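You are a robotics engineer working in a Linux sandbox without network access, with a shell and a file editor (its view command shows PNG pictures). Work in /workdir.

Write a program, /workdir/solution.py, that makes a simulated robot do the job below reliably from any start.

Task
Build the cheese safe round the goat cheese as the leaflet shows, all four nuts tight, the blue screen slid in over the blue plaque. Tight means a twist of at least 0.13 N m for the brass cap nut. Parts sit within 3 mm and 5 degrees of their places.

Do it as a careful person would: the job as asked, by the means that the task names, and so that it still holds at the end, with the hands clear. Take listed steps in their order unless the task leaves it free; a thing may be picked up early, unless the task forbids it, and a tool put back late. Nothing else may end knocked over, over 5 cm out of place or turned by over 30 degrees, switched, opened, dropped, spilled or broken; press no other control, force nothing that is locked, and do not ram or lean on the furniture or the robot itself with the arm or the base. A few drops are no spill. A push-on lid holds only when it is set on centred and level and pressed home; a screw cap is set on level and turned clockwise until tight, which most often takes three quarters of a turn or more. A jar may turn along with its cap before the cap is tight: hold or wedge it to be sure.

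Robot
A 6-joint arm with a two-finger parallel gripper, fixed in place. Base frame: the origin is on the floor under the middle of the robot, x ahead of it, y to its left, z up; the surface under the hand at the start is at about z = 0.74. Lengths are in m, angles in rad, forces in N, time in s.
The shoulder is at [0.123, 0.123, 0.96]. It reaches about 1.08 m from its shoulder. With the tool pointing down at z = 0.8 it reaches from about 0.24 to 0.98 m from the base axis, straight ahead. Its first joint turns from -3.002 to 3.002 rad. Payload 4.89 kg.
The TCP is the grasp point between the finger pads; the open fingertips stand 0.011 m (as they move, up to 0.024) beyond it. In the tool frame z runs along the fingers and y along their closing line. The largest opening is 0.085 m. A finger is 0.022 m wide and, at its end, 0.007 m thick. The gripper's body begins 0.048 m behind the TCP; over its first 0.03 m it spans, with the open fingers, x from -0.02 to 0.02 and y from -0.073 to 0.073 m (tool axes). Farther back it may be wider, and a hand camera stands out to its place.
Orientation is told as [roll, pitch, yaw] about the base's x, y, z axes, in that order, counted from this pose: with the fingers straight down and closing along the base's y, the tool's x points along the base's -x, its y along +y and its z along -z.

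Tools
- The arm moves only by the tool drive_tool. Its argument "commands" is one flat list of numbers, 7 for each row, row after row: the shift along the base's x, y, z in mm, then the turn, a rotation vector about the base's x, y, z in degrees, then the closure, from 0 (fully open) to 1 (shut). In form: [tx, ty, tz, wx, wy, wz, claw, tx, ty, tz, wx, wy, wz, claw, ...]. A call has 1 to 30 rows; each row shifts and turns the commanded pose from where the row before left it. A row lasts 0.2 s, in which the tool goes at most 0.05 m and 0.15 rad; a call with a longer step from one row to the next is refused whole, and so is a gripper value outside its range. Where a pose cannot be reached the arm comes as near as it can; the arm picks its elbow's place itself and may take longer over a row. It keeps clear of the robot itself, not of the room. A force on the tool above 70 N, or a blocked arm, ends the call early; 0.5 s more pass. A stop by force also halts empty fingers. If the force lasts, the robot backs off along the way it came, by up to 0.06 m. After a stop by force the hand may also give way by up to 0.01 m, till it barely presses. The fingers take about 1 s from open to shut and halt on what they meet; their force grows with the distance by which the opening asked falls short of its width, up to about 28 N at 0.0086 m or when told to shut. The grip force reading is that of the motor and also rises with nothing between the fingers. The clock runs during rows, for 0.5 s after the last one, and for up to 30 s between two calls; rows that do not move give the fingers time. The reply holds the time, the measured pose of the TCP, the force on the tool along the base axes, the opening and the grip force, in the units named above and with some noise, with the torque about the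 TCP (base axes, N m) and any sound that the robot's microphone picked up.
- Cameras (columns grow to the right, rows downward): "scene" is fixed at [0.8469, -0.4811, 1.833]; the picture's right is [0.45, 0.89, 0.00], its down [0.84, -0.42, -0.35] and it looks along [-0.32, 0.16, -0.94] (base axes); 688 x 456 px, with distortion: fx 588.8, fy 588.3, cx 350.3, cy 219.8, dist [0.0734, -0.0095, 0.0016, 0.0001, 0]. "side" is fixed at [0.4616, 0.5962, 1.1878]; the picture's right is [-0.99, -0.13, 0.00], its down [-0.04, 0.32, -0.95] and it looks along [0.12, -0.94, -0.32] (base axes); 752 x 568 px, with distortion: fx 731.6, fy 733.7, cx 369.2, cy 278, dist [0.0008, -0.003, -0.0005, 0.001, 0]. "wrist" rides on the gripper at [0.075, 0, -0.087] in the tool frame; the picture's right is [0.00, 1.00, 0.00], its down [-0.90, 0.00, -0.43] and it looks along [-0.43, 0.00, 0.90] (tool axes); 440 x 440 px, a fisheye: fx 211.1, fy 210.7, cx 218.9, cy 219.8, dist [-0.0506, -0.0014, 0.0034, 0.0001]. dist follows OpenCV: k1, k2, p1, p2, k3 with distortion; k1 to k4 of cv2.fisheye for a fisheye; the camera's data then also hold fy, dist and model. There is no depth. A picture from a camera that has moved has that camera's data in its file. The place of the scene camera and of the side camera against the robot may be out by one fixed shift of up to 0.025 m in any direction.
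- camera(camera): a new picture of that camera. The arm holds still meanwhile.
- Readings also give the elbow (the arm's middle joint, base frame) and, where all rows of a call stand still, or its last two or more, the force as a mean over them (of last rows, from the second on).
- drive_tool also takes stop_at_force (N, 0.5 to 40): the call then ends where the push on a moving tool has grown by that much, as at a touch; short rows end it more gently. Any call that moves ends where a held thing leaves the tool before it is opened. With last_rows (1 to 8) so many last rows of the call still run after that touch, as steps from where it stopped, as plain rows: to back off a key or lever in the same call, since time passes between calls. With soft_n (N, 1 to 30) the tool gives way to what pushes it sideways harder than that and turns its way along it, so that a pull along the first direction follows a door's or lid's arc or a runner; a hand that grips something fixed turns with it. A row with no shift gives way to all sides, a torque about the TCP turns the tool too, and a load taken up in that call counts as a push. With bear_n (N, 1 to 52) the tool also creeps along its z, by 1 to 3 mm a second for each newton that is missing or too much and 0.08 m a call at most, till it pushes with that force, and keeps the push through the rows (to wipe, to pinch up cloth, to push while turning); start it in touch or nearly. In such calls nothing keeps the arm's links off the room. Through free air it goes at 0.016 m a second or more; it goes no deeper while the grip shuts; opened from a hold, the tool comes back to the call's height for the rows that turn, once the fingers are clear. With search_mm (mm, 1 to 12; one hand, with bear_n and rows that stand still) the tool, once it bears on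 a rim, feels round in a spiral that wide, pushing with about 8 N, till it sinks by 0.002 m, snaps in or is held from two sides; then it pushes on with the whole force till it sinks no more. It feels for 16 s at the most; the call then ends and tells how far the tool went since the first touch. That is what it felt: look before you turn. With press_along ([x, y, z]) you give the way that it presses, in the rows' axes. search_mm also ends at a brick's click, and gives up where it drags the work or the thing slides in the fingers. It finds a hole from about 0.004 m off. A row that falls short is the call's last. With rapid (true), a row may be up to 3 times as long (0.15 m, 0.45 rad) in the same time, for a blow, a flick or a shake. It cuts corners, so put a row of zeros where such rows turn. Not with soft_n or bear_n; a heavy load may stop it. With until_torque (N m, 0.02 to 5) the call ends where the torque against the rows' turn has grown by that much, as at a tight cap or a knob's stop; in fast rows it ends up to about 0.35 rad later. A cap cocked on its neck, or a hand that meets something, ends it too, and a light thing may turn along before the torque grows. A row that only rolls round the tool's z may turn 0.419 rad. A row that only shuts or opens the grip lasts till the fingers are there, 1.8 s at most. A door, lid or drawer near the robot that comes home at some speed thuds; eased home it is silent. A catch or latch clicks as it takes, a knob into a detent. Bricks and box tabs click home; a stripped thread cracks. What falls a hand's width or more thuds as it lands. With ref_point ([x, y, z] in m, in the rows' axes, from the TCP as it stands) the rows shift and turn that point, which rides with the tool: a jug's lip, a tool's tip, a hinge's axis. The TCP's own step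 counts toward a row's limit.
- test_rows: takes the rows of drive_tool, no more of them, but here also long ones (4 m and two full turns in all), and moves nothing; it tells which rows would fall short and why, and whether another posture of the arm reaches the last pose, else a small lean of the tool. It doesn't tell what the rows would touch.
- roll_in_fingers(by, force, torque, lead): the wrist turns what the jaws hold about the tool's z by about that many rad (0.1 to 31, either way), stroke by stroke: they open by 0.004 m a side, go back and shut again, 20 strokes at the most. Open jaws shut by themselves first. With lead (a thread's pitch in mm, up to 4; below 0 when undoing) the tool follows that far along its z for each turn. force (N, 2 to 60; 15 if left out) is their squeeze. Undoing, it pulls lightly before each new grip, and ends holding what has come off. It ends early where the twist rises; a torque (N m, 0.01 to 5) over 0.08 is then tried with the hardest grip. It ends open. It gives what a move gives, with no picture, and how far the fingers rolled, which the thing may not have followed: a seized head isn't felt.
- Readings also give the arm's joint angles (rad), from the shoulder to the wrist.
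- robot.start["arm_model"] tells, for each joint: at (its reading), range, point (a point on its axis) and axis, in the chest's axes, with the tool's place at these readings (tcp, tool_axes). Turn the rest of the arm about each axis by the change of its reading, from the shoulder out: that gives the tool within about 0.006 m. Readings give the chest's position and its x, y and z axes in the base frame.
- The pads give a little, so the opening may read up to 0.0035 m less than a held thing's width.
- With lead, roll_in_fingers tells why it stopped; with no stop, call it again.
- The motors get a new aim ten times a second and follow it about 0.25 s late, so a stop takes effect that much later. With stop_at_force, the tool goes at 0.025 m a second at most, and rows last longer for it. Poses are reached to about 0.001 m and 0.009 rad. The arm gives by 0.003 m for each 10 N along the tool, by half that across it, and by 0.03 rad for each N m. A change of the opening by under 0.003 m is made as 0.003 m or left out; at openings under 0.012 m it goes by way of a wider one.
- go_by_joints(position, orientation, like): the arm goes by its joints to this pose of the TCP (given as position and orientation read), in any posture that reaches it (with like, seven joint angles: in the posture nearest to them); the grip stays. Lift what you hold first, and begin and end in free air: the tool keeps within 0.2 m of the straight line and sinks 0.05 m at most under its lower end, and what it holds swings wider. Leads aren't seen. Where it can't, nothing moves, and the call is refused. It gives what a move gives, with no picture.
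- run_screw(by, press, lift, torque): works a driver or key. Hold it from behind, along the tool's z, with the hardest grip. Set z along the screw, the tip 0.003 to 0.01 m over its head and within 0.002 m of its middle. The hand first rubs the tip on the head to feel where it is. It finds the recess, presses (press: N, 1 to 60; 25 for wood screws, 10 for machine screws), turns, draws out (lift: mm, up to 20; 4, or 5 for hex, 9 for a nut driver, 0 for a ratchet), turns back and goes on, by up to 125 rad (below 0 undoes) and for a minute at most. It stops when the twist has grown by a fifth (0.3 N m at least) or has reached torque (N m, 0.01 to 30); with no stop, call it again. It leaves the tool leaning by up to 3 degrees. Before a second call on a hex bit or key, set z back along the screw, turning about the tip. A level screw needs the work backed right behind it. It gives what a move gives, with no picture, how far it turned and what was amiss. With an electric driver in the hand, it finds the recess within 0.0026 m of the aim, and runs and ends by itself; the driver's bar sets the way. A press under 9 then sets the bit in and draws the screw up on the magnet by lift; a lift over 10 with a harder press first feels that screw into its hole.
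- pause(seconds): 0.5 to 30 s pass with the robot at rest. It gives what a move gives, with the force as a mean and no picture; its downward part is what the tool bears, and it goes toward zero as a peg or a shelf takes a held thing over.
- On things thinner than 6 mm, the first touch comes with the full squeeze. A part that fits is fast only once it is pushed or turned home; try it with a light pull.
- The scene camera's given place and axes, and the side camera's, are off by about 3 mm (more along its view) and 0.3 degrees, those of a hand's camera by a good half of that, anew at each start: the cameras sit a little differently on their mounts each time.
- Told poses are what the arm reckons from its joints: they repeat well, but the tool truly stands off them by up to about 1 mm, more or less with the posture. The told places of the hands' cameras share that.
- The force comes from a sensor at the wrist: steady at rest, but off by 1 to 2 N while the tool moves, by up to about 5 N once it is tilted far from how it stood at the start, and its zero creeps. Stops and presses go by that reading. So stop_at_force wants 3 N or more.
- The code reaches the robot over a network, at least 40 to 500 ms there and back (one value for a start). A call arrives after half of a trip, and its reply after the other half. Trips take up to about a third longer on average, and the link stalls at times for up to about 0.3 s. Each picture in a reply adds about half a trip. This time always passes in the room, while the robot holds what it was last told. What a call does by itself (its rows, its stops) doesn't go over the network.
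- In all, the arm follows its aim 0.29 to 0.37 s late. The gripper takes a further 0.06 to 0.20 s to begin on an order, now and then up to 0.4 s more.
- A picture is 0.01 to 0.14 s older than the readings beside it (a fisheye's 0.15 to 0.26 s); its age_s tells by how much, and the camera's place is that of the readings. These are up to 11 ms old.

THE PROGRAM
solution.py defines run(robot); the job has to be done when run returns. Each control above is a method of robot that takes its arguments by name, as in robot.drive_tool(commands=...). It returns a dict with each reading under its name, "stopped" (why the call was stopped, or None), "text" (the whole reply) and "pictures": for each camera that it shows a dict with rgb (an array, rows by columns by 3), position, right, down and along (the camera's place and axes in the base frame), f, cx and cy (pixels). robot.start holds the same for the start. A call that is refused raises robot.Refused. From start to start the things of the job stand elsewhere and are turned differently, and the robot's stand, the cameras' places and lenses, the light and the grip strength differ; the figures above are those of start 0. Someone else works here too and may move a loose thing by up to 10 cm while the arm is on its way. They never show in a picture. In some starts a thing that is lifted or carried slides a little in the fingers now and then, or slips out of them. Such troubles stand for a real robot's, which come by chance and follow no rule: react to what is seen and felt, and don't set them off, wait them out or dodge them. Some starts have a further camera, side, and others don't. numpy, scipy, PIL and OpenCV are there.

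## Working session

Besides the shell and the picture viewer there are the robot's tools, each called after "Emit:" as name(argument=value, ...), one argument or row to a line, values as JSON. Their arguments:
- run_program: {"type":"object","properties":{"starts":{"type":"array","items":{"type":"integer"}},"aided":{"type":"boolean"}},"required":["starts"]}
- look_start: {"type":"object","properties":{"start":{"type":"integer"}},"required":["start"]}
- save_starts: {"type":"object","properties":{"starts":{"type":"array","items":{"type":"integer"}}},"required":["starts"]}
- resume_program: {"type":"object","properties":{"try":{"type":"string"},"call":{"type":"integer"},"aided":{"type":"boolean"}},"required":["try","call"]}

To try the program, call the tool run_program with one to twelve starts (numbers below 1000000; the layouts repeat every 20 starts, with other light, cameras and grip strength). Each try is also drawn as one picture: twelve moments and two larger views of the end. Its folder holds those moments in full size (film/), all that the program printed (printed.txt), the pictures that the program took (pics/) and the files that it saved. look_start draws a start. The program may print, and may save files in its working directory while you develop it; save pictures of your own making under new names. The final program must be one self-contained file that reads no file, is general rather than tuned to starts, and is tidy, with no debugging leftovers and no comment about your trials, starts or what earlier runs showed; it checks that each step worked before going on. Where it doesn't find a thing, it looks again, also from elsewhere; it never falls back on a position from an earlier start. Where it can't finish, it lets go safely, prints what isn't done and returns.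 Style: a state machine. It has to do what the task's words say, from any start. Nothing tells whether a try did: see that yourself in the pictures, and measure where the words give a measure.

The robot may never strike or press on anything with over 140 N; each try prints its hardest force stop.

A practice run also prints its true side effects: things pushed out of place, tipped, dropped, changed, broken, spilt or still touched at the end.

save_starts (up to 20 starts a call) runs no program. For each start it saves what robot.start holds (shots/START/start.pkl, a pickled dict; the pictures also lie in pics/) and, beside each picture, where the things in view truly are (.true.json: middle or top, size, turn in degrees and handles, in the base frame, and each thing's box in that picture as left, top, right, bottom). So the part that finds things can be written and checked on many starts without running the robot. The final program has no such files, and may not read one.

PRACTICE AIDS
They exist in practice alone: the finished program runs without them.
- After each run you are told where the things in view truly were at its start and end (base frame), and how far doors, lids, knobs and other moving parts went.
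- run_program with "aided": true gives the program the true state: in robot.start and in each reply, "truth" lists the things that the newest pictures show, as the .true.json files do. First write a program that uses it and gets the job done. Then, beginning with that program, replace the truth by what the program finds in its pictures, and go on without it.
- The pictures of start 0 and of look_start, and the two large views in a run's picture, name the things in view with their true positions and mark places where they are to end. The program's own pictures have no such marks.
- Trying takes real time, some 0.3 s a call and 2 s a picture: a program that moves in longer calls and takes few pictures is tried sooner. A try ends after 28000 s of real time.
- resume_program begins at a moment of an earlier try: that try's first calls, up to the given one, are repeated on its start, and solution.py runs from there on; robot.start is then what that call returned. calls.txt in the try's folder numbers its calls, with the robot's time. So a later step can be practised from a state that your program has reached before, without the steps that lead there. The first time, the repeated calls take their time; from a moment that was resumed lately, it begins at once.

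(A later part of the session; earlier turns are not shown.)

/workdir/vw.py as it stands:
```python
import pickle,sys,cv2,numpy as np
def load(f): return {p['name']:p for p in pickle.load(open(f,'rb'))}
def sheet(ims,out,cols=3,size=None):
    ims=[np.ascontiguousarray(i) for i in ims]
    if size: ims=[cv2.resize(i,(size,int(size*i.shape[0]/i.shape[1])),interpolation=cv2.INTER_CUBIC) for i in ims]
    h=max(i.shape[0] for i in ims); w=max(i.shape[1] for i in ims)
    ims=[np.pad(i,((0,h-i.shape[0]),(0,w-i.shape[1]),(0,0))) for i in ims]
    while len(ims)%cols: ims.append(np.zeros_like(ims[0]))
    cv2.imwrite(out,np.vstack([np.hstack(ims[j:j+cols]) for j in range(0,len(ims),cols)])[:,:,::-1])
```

```bash
cd /workdir && cat src/70_job.py; cat build.sh mk.sh devshim.py devjob.py lg.sh
```

```text
# ---------------------------------------------------------------- the job

State = enum.Enum('State', 'FIND_BASE CALIBRATE SURVEY FIND_PLAQUE CHOOSE LOCATE GRASP CARRY ALIGN INSERT FASTEN RELEASE SET_DOWN LOST GIVE_UP END')

HEADROOM = 0.2


class Job:
    """The state machine. Each state is a method that returns the next state."""

    def __init__(self, robot):
        self.arm = Arm(robot)
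        self.camera = HandCamera(self.arm)
        self.floor = TABLE
        self.base = self.rack = self.leaflet = None
        self.loose = {part: [] for part in ORDER}
        self.fitted = {part: {} for part in ORDER}
        self.part = self.where = self.held = self.gripped = self.seat = self.slot = None
        self.attempts = 0

    def run(self):
        state = State.FIND_BASE
        while state is not State.END:
            state = self.step(state)

    def step(self, state):
        return getattr(self, state.name.lower())()

    # ------------------------------------------------ what is known

    def safe(self):
        """The base and the parts put on it, as (shape, pose) pairs."""
        return [(BASE_WITH_RODS, self.base)] + [(part.shape, self.base @ seat) for part in ORDER for seat in self.fitted[part].values()]

    def things(self):
        """Everything on the table but the part that is being fetched."""
        furniture = [(shape, where) for shape, where in ((RACK, self.rack), (LEAFLET, self.leaflet)) if where is not None]
        return self.safe() + furniture + [(part.shape, where) for part in ORDER for where in self.loose[part]]

    def open_seats(self, part):
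        return [slot for slot in range(len(part.seats)) if slot not in self.fitted[part]]

    # ------------------------------------------------ moving and looking

    def look(self):
        return self.camera.look()

    def travel(self, goal):
        """Goes to a pose over the top of everything that stands on the table."""
        below = 0.025 if self.held is None else carry(self.held, self.part.shape.points)[:, 2].max()
        return self.arm.drive(self.arm.route(goal, self.floor + HEADROOM + below))

    def look_down(self, place, height, yaw=None):
        """A picture from over a place, with the tool at this height over the table."""
        yaw = bearing(place) if yaw is None else yaw
        self.travel(tool_down((place[0], place[1], self.floor + height), yaw))
        return self.look()

    def effort(self, tool, opening, things):
        """How awkward it is to bring the hand straight down to a pose; infinite if that cannot be done."""
        hand = gripper_shape(opening * MM)
        if not attainable(tool) or carry(tool, np.vstack([hand.points, WRIST.points]))[:, 2].min() < self.floor + 1.5 * MM:
            return np.inf
        room = min(gap((shape, shifted(tool, UP * rise)), things, 0.015) for shape in (hand, WRIST) for rise in (0, 0.03, 0.07))
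        return np.inf if room < 2.5 * MM else (0.015 - room) / (3 * MM) + abs(twist_of(tool)) / 3

    def plan(self):
        """The cheapest way to take the part and put it in: its pose as it is taken, the hold, the slot and the seat."""
        part, things = self.part, self.things()
        others = [(shape, where) for shape, where in things if shape is not BASE_WITH_RODS or part is not POSTS]
        best = (np.inf,)
        for cost, hold in part.holds():
            if cost >= best[0]:
                break
            turned_poses = [self.where @ level(0, 0, 0, turn) for turn in part.symmetry]
            pick, where = min(((self.effort(where @ hold, part.wide, things), where) for where in turned_poses), key=lambda pair: pair[0])
            if cost + pick >= best[0]:
                continue
            for slot, turn in itertools.product(self.open_seats(part), part.symmetry):
                seat = part.seats[slot] @ level(0, 0, 0, turn)
                total = cost + pick + self.effort(self.base @ seat @ hold, part.width + 10, others)
                if total < best[0]:
                    best = (total, where, hold, slot, seat)
        return best[1:]

    def refit_base(self, view, others=()):
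        hiding = self.safe()[1:] + list(others)
        base, share = fit([view], BASE, self.base, (3 * MM, 3 * MM, 0.5 * MM, 1e-6, 1e-6, 0.03), hiding, (4, 3, 2))
        if share > 0.6:
            self.base = base
        return share > 0.6

    # ------------------------------------------------ states

    def find_base(self):
        place = self.arm.aim[:3, 3]
        stations = [place] + [0.6 * heading(angle) for angle in (-0.6, 0.1, -1.2, 0.7)]
        for station in stations:
            self.travel(tool_down((*station[:2], self.floor + 0.38), bearing(station)))
            self.base = find_base([self.look()], station, 0.6, self.floor)
            if self.base is not None:
                return State.CALIBRATE
        return State.GIVE_UP

    def calibrate(self):
        centre = self.base[:3, 3]
        self.travel(tool_down(centre + UP * 0.32, bearing(centre)))
        shots = [self.camera.shoot()]
        self.base = find_base([self.camera.develop(*shots[0])], centre, 0.15, self.floor)
        if self.base is None:
            return State.FIND_BASE
        centre = self.base[:3, 3]
        for twist in (135, 45, -45, -135):
            self.arm.drive(self.arm.route(tool_down(centre + UP * 0.19, swing_at(centre) - twist * DEG), 0))
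            shots.append(self.camera.shoot())
        mount, base, share = calibrate([self.camera.develop(*shot) for shot in shots], self.base)
        if share < 0.8:
            return State.FIND_BASE
        self.camera.mount, self.base, self.floor = mount, base, base[2, 3]
        return State.SURVEY

    def survey(self):
        centre = self.base[:3, 3]
        radius = np.clip(np.linalg.norm(centre[:2]) + 0.1, 0.55, 0.72)
        views = [self.look_down(radius * heading(bearing(centre) + turn), 0.38) for turn in (0.55, 0, -0.55)]
        self.leaflet = find_leaflet(views, centre + 0.3 * heading(bearing(centre)), 0.35, self.floor)
        self.rack = find_rack(views, centre, 0.6, self.floor, [True] * 4)
        for part in ORDER:
            self.loose[part] = part.find(views, centre, 0.65, self.floor)
        self.loose[FLY_SCREENS] = [rack_slot(self.rack, slot) for slot in range(3)]
        self.loose[BLUE_SCREENS] = [rack_slot(self.rack, 3)]
        return State.FIND_PLAQUE

    def find_plaque(self):
        sides = [self.base @ level(0, 0, 0, k * QUARTER) for k in range(4)]
        unseen = []
        for side in sorted(sides, key=lambda side: side[:2, 1] @ self.base[:2, 3], reverse=True):
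            place = carry(side, (0, -0.15, 0))
            twist = np.clip(wrap(swing_at(place) - yaw_of(side) - QUARTER), -2.6, 2.6)
            mark = plaque_mark(self.look_down(place, 0.225, swing_at(place) - twist), side, self.things()[1:])
            if mark is not None and mark > 0.3:
                self.base = side
                return State.CHOOSE
            if mark is None or mark > 0.12:
                unseen.append(side)
        if len(unseen) == 1:
            self.base = unseen[0]
            return State.CHOOSE
        return State.GIVE_UP

    def choose(self):
        self.part = next((part for part in ORDER if self.open_seats(part)), None)
        if self.part is None:
            return State.END
        if not self.loose[self.part]:
            return State.GIVE_UP
        self.where = self.loose[self.part].pop(0)
        return State.LOCATE

    def locate(self):
        part, place = self.part, self.where[:3, 3]
        view = self.look_down(place + 0.03 * heading(bearing(place)), 0.225)
        if isinstance(part, FlyScreen):
            found = [self.where]
        else:
            found = part.find([view], place, 0.13, self.floor)
        if not found:
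            return State.CHOOSE
        self.where = part.refine(view, min(found, key=lambda where: apart(where, self.where)), [])
        return State.CHOOSE if self.where is None else State.GRASP

    def grasp(self):
        part, arm = self.part, self.arm
        plan = self.plan()
        if not plan:
            return State.GIVE_UP
        where, hold, self.slot, self.seat = plan
        arm.set_opening(part.wide * MM)
        self.travel(shifted(where @ hold, UP * (part.bite + 20) * MM))
        view = self.look()
        exact = part.refine(view, where, [])
        if exact is None:
            return State.LOCATE
        if part.symmetry is ROUND:
            exact = level(*exact[:3, 3], yaw_of(where))
        self.where = exact
        arm.creep(exact @ hold, 6, 5 * MM)
        arm.grip(part.squeeze * MM)
        if abs(arm.opening / MM - part.width) > 2.5:
            arm.grip(part.wide * MM)
            return State.LOCATE
        change = inverse(self.look().tool) @ exact @ hold
        self.held = self.gripped = pose((change[0, 3], 0, change[2, 3]), (0, turn_of(change)[1], 0)) @ inverse(hold)
        return State.CARRY

    def holding(self):
        return abs(self.arm.opening / MM - self.part.width) < 2.5

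    def check_hold(self, view):
        """Updates the part's pose in the hand. Tells whether it has slid so far that it should be gripped anew."""
        self.held, has_slid = fit_held(view, self.part.seen_held, self.gripped)
        if not has_slid:
            return False
        change = self.held @ inverse(self.gripped)
        self.gripped = self.held
        return np.linalg.norm(change[:3, 3]) > 3 * MM or np.linalg.norm(turn_of(change)) > 1.5 * DEG

    def carry(self):
        arm = self.arm
        arm.move(within_reach(shifted(arm.aim, UP * 0.035)), 0.012)
        if not self.holding():
            return State.LOST
        if self.check_hold(self.look()) and self.part is not CHEESES:
            return State.SET_DOWN
        self.travel(self.tool_at(self.part.entry + 35))
        return State.ALIGN if self.holding() else State.LOST

    def tool_at(self, height, nudge=(0, 0, 0)):
        """The tool's pose that has the held part this many mm over its seat."""
        return self.base @ self.seat @ level(nudge[0] * MM, nudge[1] * MM, height * MM, nudge[2] * 0.5 * DEG) @ inverse(self.held)

    def measure(self):
        """Looks at the held part and at the safe. Returns the part's pose from its seat, and whether it has slid far."""
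        view = self.look()
        has_slid = self.check_hold(view)
        self.refit_base(view, [(self.part.shape, view.tool @ self.held)])
        return inverse(self.base @ self.seat) @ view.tool @ self.held, has_slid

    def aim_at(self, height):
        self.arm.settle(self.tool_at(height), self.held[:3, 3])

    def align(self):
        if self.measure()[1] and self.part is not CHEESES:
            return State.SET_DOWN
        self.arm.move(self.tool_at(self.part.entry + 35), 0.01)
        is_free = self.arm.creep(self.tool_at(self.part.entry + 5), 4, 3 * MM)
        if not self.holding():
            return State.LOST
        if (self.measure()[1] or not is_free) and self.part is not CHEESES:
            return State.SET_DOWN
        self.aim_at(self.part.entry + 5)
        return State.INSERT

    def height(self):
        """How many mm the held part is over its seat."""
        return (inverse(self.base @ self.seat) @ self.arm.told @ self.held)[2, 3] / MM

    def lower(self):
        """Goes straight down until the part touches."""
        for mark, step in ((self.part.entry - 17, 1), (8, 4), (-5, 1)):
            if -5 <= mark < self.height() - 1 and not self.arm.creep(shifted(self.arm.aim, UP * (mark - self.height()) * MM), 4, step * MM):
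                break

    def insert(self):
        arm, part = self.arm, self.part
        depth = 2 if part is not NUTS else 7
        for attempt in range(4):
            self.lower()
            if not self.holding():
                return State.LOST
            off, _ = self.measure()
            if off[2, 3] < depth * MM:
                return State.FASTEN if part is NUTS else State.RELEASE
            height = self.height()
            arm.move(shifted(arm.aim, UP * 3 * MM))
            self.aim_at(height + 3)
            if attempt:
                self.lower()
                if self.height() > depth:
                    arm.feel_in(2 + attempt / 3)
        return State.GIVE_UP

    def fasten(self):
        for _ in range(3):
            self.arm.reading = self.arm.robot.roll_in_fingers(by=15, force=15, torque=0.18, lead=1)
            self.look()
        self.arm.aim = self.arm.told
        return State.RELEASE

    def set_down(self):
        arm, part = self.arm, self.part
        rest = self.where @ inverse(self.held)
        if apart(arm.aim, rest) > 0.02:
            self.travel(shifted(rest, UP * 0.05))
        else:
            arm.move(shifted(rest, UP * max((arm.aim - rest)[2, 3], 0)), 0.005)
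        arm.creep(shifted(rest, UP * -4 * MM), 4, 1.5 * MM)
        arm.grip(part.wide * MM)
        self.held = None
        return State.LOCATE

    def lost(self):
        self.held = None
        self.look()
        self.arm.set_opening(WIDEST)
        self.look_down(self.arm.aim[:3, 3], 0.25)
        self.look_down(self.arm.aim[:3, 3], 0.38)
        return State.GIVE_UP

    def release(self):
        arm, part = self.arm, self.part
        arm.grip((part.width + 12) * MM)
        self.held = None
        self.fitted[part][self.slot] = self.seat
        arm.move(shifted(arm.aim, UP * 0.04), 0.015)
        self.refit_base(self.look_down(self.base[:3, 3] + 0.03 * heading(yaw_of(arm.aim)), 0.25, yaw_of(arm.aim)))
        return State.CHOOSE

    def give_up(self):
        print('Not done')
        return State.END


def run(robot):
    Job(robot).run()
#!/bin/bash
cd /workdir; cat src/[0-9]*.py > core.py
#!/bin/bash
cd /workdir; ./build.sh; (cat core.py devshim.py; echo "RESUME=${1:-None}"; cat devjob.py $2) > solution.py; python3 -m py_compile solution.py


# ================================================================ DEV
import pickle, time
np.set_printoptions(suppress=True, linewidth=200, precision=2)
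class Rec:
    def __init__(s, robot):
        s.r=robot; s.start=robot.start; s.Refused=robot.Refused; s.shots=[]; s.n=0; s.last=robot.start; s.truth=list(robot.start.get('truth',[])); s.tag=''
        s.f=open('log.txt','w')
    def log(s,*a): print(*a,file=s.f,flush=True)
    def __getattr__(s,name):
        def call(**kw):
            s.n+=1
            r=getattr(s.r,name)(**kw)
            if name=='camera':
                p=dict(r['pictures'][kw['camera']]); p['name']='%d'%s.n; p['tag']=s.tag; p['read']={k:v for k,v in r.items() if k!='pictures'}; p['width']=s.last['gripper_width']; p['last']={k:v for k,v in s.last.items() if k!='pictures'}
                s.shots.append(p)
                if 'truth' in r: s.truth=r['truth']
            elif name!='test_rows':
                s.last=r
                c=kw.get('commands'); o={k:v for k,v in kw.items() if k!='commands'}
                extra=' | '.join(l for l in r['text'].split('\n') if not l.startswith(('time','position','orientation','force:','ft_torque','gripper_','joint','elbow','chest','truth','mean force')))
                extra=extra.replace("the force on the tool changed by as much as was asked; the commanded pose now lies on the row's line, as far along as the tool got",'touch')
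                s.log('  #%d'%s.n,name[:5],len(c)//7 if c else '',*o.values(),'z %.1f'%(r['position'][2]*1000),'F',r.get('mean force',r['force']),'w %.1f'%(r['gripper_width']*1000),r['gripper_force'],extra[:500])
            return r
        return call
    def save(s): pickle.dump(s.shots,open('shots.pkl','wb'))
def tp(x): return level(x['centre'][0],x['centre'][1],x['foot_top_z'][0],x['yaw']*DEG)
TRUE={'post':'grooved post','cheese':'dry goat cheese','fly screen':'fly screen','roof':'slotted roof board','nut':'brass cap nut','blue screen':'blue sliding screen'}
def six(m): return '(%.1f %.1f %.1f | %.1f %.1f %.1f)'%(*(m[:3,3]*1000),*(turn_of(m)*1000))
class DevJob(Job):
    def step(s,state):
        R=s.arm.robot; R.tag=state.name+':'+(s.part.name if s.part else '')
        R.log('==',R.tag,'call',R.n,'t %.0f'%s.arm.reading['time'])
        s.dump(state)
        return super().step(state)
    def dump(s,state):
        d={k:v for k,v in s.__dict__.items() if k not in('arm','camera','part','loose','fitted')}
        d['cam']={k:v for k,v in s.camera.__dict__.items() if k!='arm'}
        d['_']=(state.name,ORDER.index(s.part) if s.part else None,[s.loose[p] for p in ORDER],[s.fitted[p] for p in ORDER],s.arm.aim,s.arm.closure)
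        s.arm.robot.states.setdefault(s.arm.robot.n,pickle.dumps(d))
    def restore(s,b):
        d=pickle.loads(b); state,part,loose,fitted,s.arm.aim,s.arm.closure=d.pop('_'); s.camera.__dict__.update(d.pop('cam')); s.__dict__.update(d)
        s.part=None if part is None else ORDER[part]; s.loose=dict(zip(ORDER,loose)); s.fitted=dict(zip(ORDER,fitted)); return State[state]
    def look(s):
        v=super().look(); R=s.arm.robot; s.v=None
        R.shots[-1].update(tool=v.tool,mount=s.camera.mount,white=s.camera.white,gripped=s.gripped,base=s.base,held=s.held,where=s.where,seat=s.seat,aim=s.arm.aim,part=s.part and s.part.name,floor=s.floor,fitted=[dict(s.fitted[p]) for p in ORDER])
        s.tool=v.tool
        return v
    def true_part(s,near):
        c=[x for x in s.arm.robot.truth if x['name']==TRUE[s.part.name]]
        return min(c,key=lambda x:np.linalg.norm(np.subtract(x['centre'],near))) if c else None
    def check_hold(s,v):
        R=s.arm.robot; g=s.gripped; r=super().check_hold(v)
        c=carry(v.tool@s.held,s.part.shape.middle); x=s.true_part(c); s.te=None if x is None else (v.tool[:3,:3].T@(x['centre']-c)*1000,x['tilt'])
        if s.gripped is not g or (x is not None and np.abs(s.te[0]).max()>2.5): R.log('   SLID' if s.gripped is not g else '   MISS','#%d'%R.n,six(s.held@inverse(g)),r,'true-est',s.te)
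        return r
    def measure(s):
        R=s.arm.robot; b0=s.base
        off,sl=super().measure()
        R.log('   measure #%d off'%R.n,six(off),'base',(inverse(b0)@s.base)[:3,3]*1000,'te',s.te and s.te[0])
        return off,sl
def run(robot):
    R=Rec(robot); R.states={}
    job=DevJob(R); state=State.FIND_BASE
    if RESUME:
        R.n=RESUME[1]; state=job.restore(pickle.load(open('/workdir/runs/%s/states.pkl'%RESUME[0],'rb'))[R.n])
    try:
        while state is not State.END: state=job.step(state)
    finally:
        R.save(); pickle.dump(R.states,open('states.pkl','wb'))
#!/bin/bash
# brief log
grep -v 'F \[.*\] w [0-9.]* [0-9.]* *$' runs/$1/log.txt | grep -v '== \(CHOOSE\|FIND\|CALIB\|SURVEY\|GRASP\|CARRY\|INSERT\)' | cut -c1-${2:-170}
```

View /workdir/start0/pics/000_scene.png

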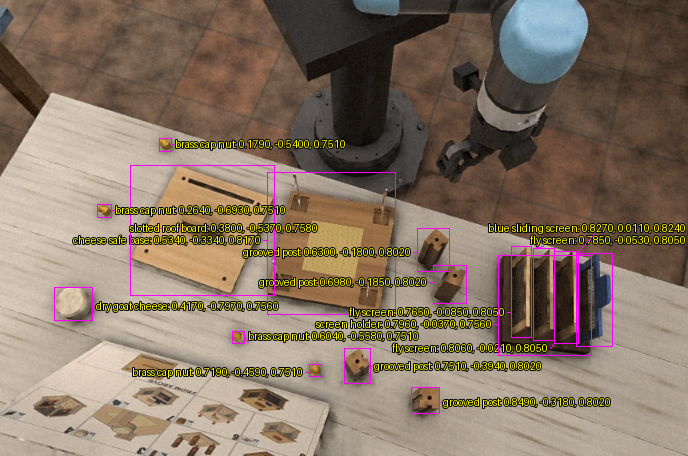

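```bash
cd /workdir && ls; ls runs; cat dev.py s1.py; ./lg.sh 013_start2 200 | head -120
```

```text
__pycache__
build.sh
cal004.pkl
cam0.py
core.py
dev.py
devjob.py
devshim.py
lg.sh
lib0.py
mk.sh
pics
runs
s1.py
shots
solution.py
src
start0
t1.py
t10.py
t11.py
t2.py
t3.py
t4.py
t5.py
t6.py
t7.py
t8.py
t9.py
t_aim.py
t_b.py
t_cal.py
t_pl.py
t_s.py
t_s2.py
t_s3.py
truth.py
v
vw.py
x1.py
x2.py
002_start0
003_start0
004_start0
004_start1
004_start2
004_start3
004_start4
004_start5
004_start6
004_start7
004_start8
004_start9
005_start0
006_start0
007_start0
007_start1
008_start0
008_start1
008_start2
008_start3
009_start1
009_start2
010_start2
011_start1
012_start2
013_start2
014_start2
015_start3
015_start4
015_start5
016_start2
017_start2
018_start5
import pickle,cv2,numpy as np,time
from core import *
from vw import load,sheet
def overlay(view,items,scale=3,crop=None,others=()):
    im=np.clip(view.rgb*190,0,255).astype(np.uint8)
    im=cv2.resize(im,None,fx=scale,fy=scale,interpolation=cv2.INTER_CUBIC)
    allp=[]
    for shape,where in items:
        e=Edges(view,shape,where,others)
        if not len(e.points): continue
        px,n=e.lay(inverse(view.camera)@where); allp.append(px)
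        for p in px: cv2.circle(im,tuple(np.round((p+0.5)*scale-0.5).astype(int).tolist()),1,(0,255,0),-1)
    if crop and allp:
        p=np.vstack(allp); lo=np.maximum((p.min(0)-crop)*scale,0).astype(int); hi=((p.max(0)+crop)*scale).astype(int)
        im=im[lo[1]:hi[1],lo[0]:hi[0]]
    return im
def things(S):
    seen=[]
    for p in S.values():
        for x in p['read'].get('truth',[]):
            if not any(x['name']==y['name'] and np.linalg.norm(np.subtract(x['centre'],y['centre']))<0.003 for y in seen): seen.append(x)
    return seen
def tp(x,z=None): return level(x['centre'][0],x['centre'][1],x['foot_top_z'][0] if z is None else z,x['yaw']*DEG)
def shots(run):
    import __main__
    return {p['name']:p for p in pickle.load(open(f'runs/{run}/shots.pkl','rb'))}
def view_of(p): return View(p,p['tool'] if 'tool' in p else camera_of(p)@inverse(MOUNT),p['width'],p.get('mount',MOUNT),p.get('white'))
def six(m): return '(%.1f %.1f %.1f | %.1f %.1f %.1f)'%(*(m[:3,3]*1000),*(turn_of(m)*1000))
np.set_printoptions(suppress=True,linewidth=200,precision=2)
from dev import *
import sys
S=pickle.load(open(sys.argv[1]+'/shots.pkl','rb'))
if len(sys.argv)==2: print(' '.join(p['name']+':'+p['tag'].replace(' ','_')[-14:] for p in S)); sys.exit()
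S={p['name']:p for p in S}
ims=[]
for a in sys.argv[3:]:
    n,*c=a.split(':'); im=S[n]['rgb']
    if c: x0,y0,x1,y1=map(int,c[0].split(',')); im=im[y0:y1,x0:x1]
    ims.append(im)
cols=int(sys.argv[2]); sheet(ims,'v/a.png',cols,1320//cols)
  #224 drive 14 4 z 877.7 F [0.0, -0.1, 0.3] w 6.1 41.8 stopped in row 12: touch
   measure #225 off (0.2 -0.1 0.3 | 4.1 -1.4 2.2) base [-0.36  0.66  0.05] te [0.27 0.18 0.73]
== RELEASE:fly screen call 225 t 475
== LOCATE:roof call 229 t 481
== ALIGN:roof call 239 t 502
   measure #240 off (0.5 0.3 50.8 | 1.5 -5.4 5.2) base [0. 0. 0.] te [-0.09 -0.03  0.78]
   measure #243 off (-0.0 0.9 21.1 | 1.4 -5.1 4.6) base [0. 0. 0.] te [-0.62 -0.59  1.02]
  #244 drive 22 4 z 915.0 F [0.2, -0.4, -1.7] w 18.1 44.0 stopped in row 22: touch
   measure #245 off (0.0 0.1 1.8 | 0.6 -0.6 4.0) base [0. 0. 0.] te [-0.48  0.17  0.8 ]
== RELEASE:roof call 245 t 512
== LOCATE:nut call 249 t 517
== ALIGN:nut call 259 t 537
   measure #260 off (-1.9 -1.2 42.8 | 0.9 2.8 -6.7) base [ 1.7   0.87 -0.01] te [ 0.53 -0.24  0.71]
   measure #263 off (0.4 0.2 13.0 | 0.7 2.0 4.4) base [-0.25  0.3   0.02] te [ 0.4  -0.35 -0.01]
  #266 drive 13 4 z 919.0 F [-0.8, 0.5, 0.3] w 18.4 44.3 stopped in row 4: touch
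   SLID #267 (-17.4 -0.1 36.0 | -7.5 -50.2 1.9) True true-est (array([ 20.42,  -0.4 , -35.39]), 0)
   measure #267 off (19.0 -0.4 -30.3 | 9.1 -52.3 0.6) base [0.09 0.79 0.  ] te [ 20.42  -0.4  -35.39]
== FASTEN:nut call 267 t 544
  #268 roll_  15 15 0.18 1 z 918.3 F [0.14, -0.03, 0.46] w 27.9 0.0 fingers rolled: 14.992 | strokes: 6
  #270 roll_  15 15 0.18 1 z 916.9 F [0.07, -0.08, 0.69] w 27.9 0.2 fingers rolled: 14.992 | strokes: 6
  #272 roll_  15 15 0.18 1 z 915.5 F [0.3, -0.18, 0.1] w 27.9 0.0 fingers rolled: 7.575 | strokes: 5 | stopped: the twist at the wrist rose to the torque asked for
== RELEASE:nut call 273 t 703
== LOCATE:nut call 277 t 709
== ALIGN:nut call 287 t 726
   measure #288 off (0.4 0.5 42.6 | -1.2 5.4 -4.3) base [-0.47 -0.17 -0.02] te [ 0.34 -0.14  0.52]
   measure #291 off (-0.8 -0.1 12.8 | -0.5 -1.5 7.9) base [ 0.39 -0.03  0.  ] te [ 1.07 -0.21 -0.28]
  #294 drive 14 4 z 918.9 F [-0.2, 0.2, 0.2] w 18.8 43.8 stopped in row 5: touch
   measure #295 off (0.3 0.3 5.0 | -0.1 -1.2 1.4) base [-0.2  -0.38  0.  ] te [ 0.73 -0.23 -0.01]
== FASTEN:nut call 295 t 734
  #296 roll_  15 15 0.18 1 z 917.2 F [0.2, -0.01, 0.39] w 28.3 0.1 fingers rolled: 14.992 | strokes: 6
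  #298 roll_  15 15 0.18 1 z 917.2 F [0.21, -0.02, 0.37] w 27.9 0.1 fingers rolled: 14.992 | strokes: 6
  #300 roll_  15 15 0.18 1 z 916.7 F [0.18, -0.05, -0.19] w 27.9 0.1 fingers rolled: 7.557 | strokes: 5 | stopped: the twist at the wrist rose to the torque asked for
== RELEASE:nut call 301 t 893
== LOCATE:nut call 305 t 899
== ALIGN:nut call 315 t 918
   measure #316 off (0.0 -0.2 42.7 | -2.7 1.6 -8.2) base [0. 0. 0.] te [0.81 0.1  0.66]
   measure #319 off (0.0 -0.1 12.6 | -2.9 1.8 0.7) base [0. 0. 0.] te [0.83 0.02 0.54]
  #321 drive 14 4 z 920.7 F [0.2, -0.9, -0.4] w 18.4 43.9 stopped in row 3: touch
   measure #322 off (0.3 -0.2 6.3 | -2.8 2.5 0.9) base [0. 0. 0.] te [1.13 0.11 0.31]
== FASTEN:nut call 322 t 924
  #323 roll_  15 15 0.18 1 z 919.4 F [-0.07, -0.33, 0.24] w 27.9 0.1 fingers rolled: 14.992 | strokes: 6
  #325 roll_  15 15 0.18 1 z 918.5 F [0.1, 0.2, 0.18] w 27.9 0.1 fingers rolled: 14.992 | strokes: 6
  #327 roll_  15 15 0.18 1 z 917.7 F [0.19, 0.07, 0.43] w 27.6 0.1 fingers rolled: 9.355 | strokes: 5 | stopped: the twist at the wrist rose to the torque asked for
== RELEASE:nut call 328 t 1086
== LOCATE:nut call 332 t 1091
== ALIGN:nut call 342 t 1110
   measure #343 off (-0.2 0.3 43.5 | 4.2 -2.8 -0.8) base [0. 0. 0.] te [ 0.39 -0.06  0.45]
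   measure #346 off (0.0 0.2 13.7 | 4.0 -2.5 -1.1) base [0. 0. 0.] te [0.61 0.03 0.65]
  #348 drive 13 4 z 919.6 F [-0.2, 1.0, 0.2] w 18.1 44.1 stopped in row 4: touch
   measure #349 off (-0.0 0.8 5.8 | 4.3 -2.1 -0.7) base [0. 0. 0.] te [-0.22  0.05  0.77]
== FASTEN:nut call 349 t 1116
  #350 roll_  15 15 0.18 1 z 918.6 F [-0.37, 0.33, 0.02] w 27.9 0.0 fingers rolled: 14.992 | strokes: 6
  #352 roll_  15 15 0.18 1 z 916.4 F [-0.35, -0.07, 0.13] w 27.9 0.0 fingers rolled: 14.992 | strokes: 6
  #354 roll_  15 15 0.18 1 z 916.2 F [0.08, 0.03, -0.38] w 27.9 0.0 fingers rolled: 7.732 | strokes: 5 | stopped: the twist at the wrist rose to the torque asked for
== RELEASE:nut call 355 t 1276
== LOCATE:blue screen call 359 t 1282
== ALIGN:blue screen call 369 t 1300
   measure #370 off (-0.9 -0.6 163.0 | -4.4 4.3 4.0) base [0. 0. 0.] te [-0.22  0.05  0.77]
   measure #373 off (0.6 -0.8 133.7 | -4.8 -4.4 -4.9) base [0. 0. 0.] te [-0.22  0.05  0.77]
  #378 drive 14 4 z 916.1 F [0.7, 0.2, 0.2] w 6.1 41.7 stopped in row 10: touch
   measure #379 off (0.4 0.4 0.6 | 0.4 -4.1 -4.0) base [0. 0. 0.] te [-0.22  0.05  0.77]
== RELEASE:blue screen call 379 t 1320
```

```bash
cd /workdir && cat runs/*/log.txt 2>/dev/null | grep -o 'stopped.*\|felt.*\|sound.*' | sed 's/[0-9.]\+/N/g' | sort | uniq -c | sort -rn | cut -c1-330 | head -30; nproc; free -g | head -2; cat x1.py | head -60
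```

```text
    122 stopped in row N: touch
      8 stopped: the twist at the wrist rose to the torque asked for
      8 stopped in row N: the force on the tool changed by as much as was asked; the commanded pose now lies on the row's line, as far along as the tool got stopped in row N: the force on the tool changed by as much as was asked; the commanded pose now lies on the row's line, as far along as the tool got
      6 stopped in row N: it sank and bears again, or is held from two sides; the commanded pose is now the measured one
      1 stopped: the twist at the wrist rose to the torque asked for [N, -N, -N] N
      1 stopped in row N: the held thing left the tool; the commanded pose is now the measured one
2
               total        used        free      shared  buff/cache   available
Mem:               3           0           3           0           0           3
class X(DevJob):
    def insert(s):
        arm=s.arm; R=arm.robot
        for dx,dy in ((0,0),(1,0),(2,0),(3,0),(5,0),(-1,0),(-2,0),(-3,0),(0,1),(0,2),(0,3),(0,-1),(0,-2),(0,-3),(-16,0),(3,2)):
            goal=shifted(s.tool_at(13),s.base[:3,:3]@(dx*MM,dy*MM,0))
            arm.move(goal); arm.settle(goal,s.held[:3,3]); arm.creep(shifted(arm.aim,UP*-0.016),4,0.8*MM)
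            R.log('OFF',dx,dy,(inverse(s.base)@arm.told@s.held-s.seat)[:3,3]*1000-(s.seat[:3,3]*0),arm.reading['force'],arm.reading['text'].count('heard'))
            if (dx,dy)==(3,2):
                arm.feel_in(3); R.log('OFF feel',(inverse(s.base)@arm.told@s.held-s.seat)[:3,3]*1000,arm.reading['time'])
                arm.feel_in(1.5); R.log('OFF feel',(inverse(s.base)@arm.told@s.held-s.seat)[:3,3]*1000,arm.reading['time'])
                s.look()
            arm.move(shifted(arm.aim,UP*(13-s.height())*MM),0.004)
        s.look()
        return State.END
DevJob=X
```

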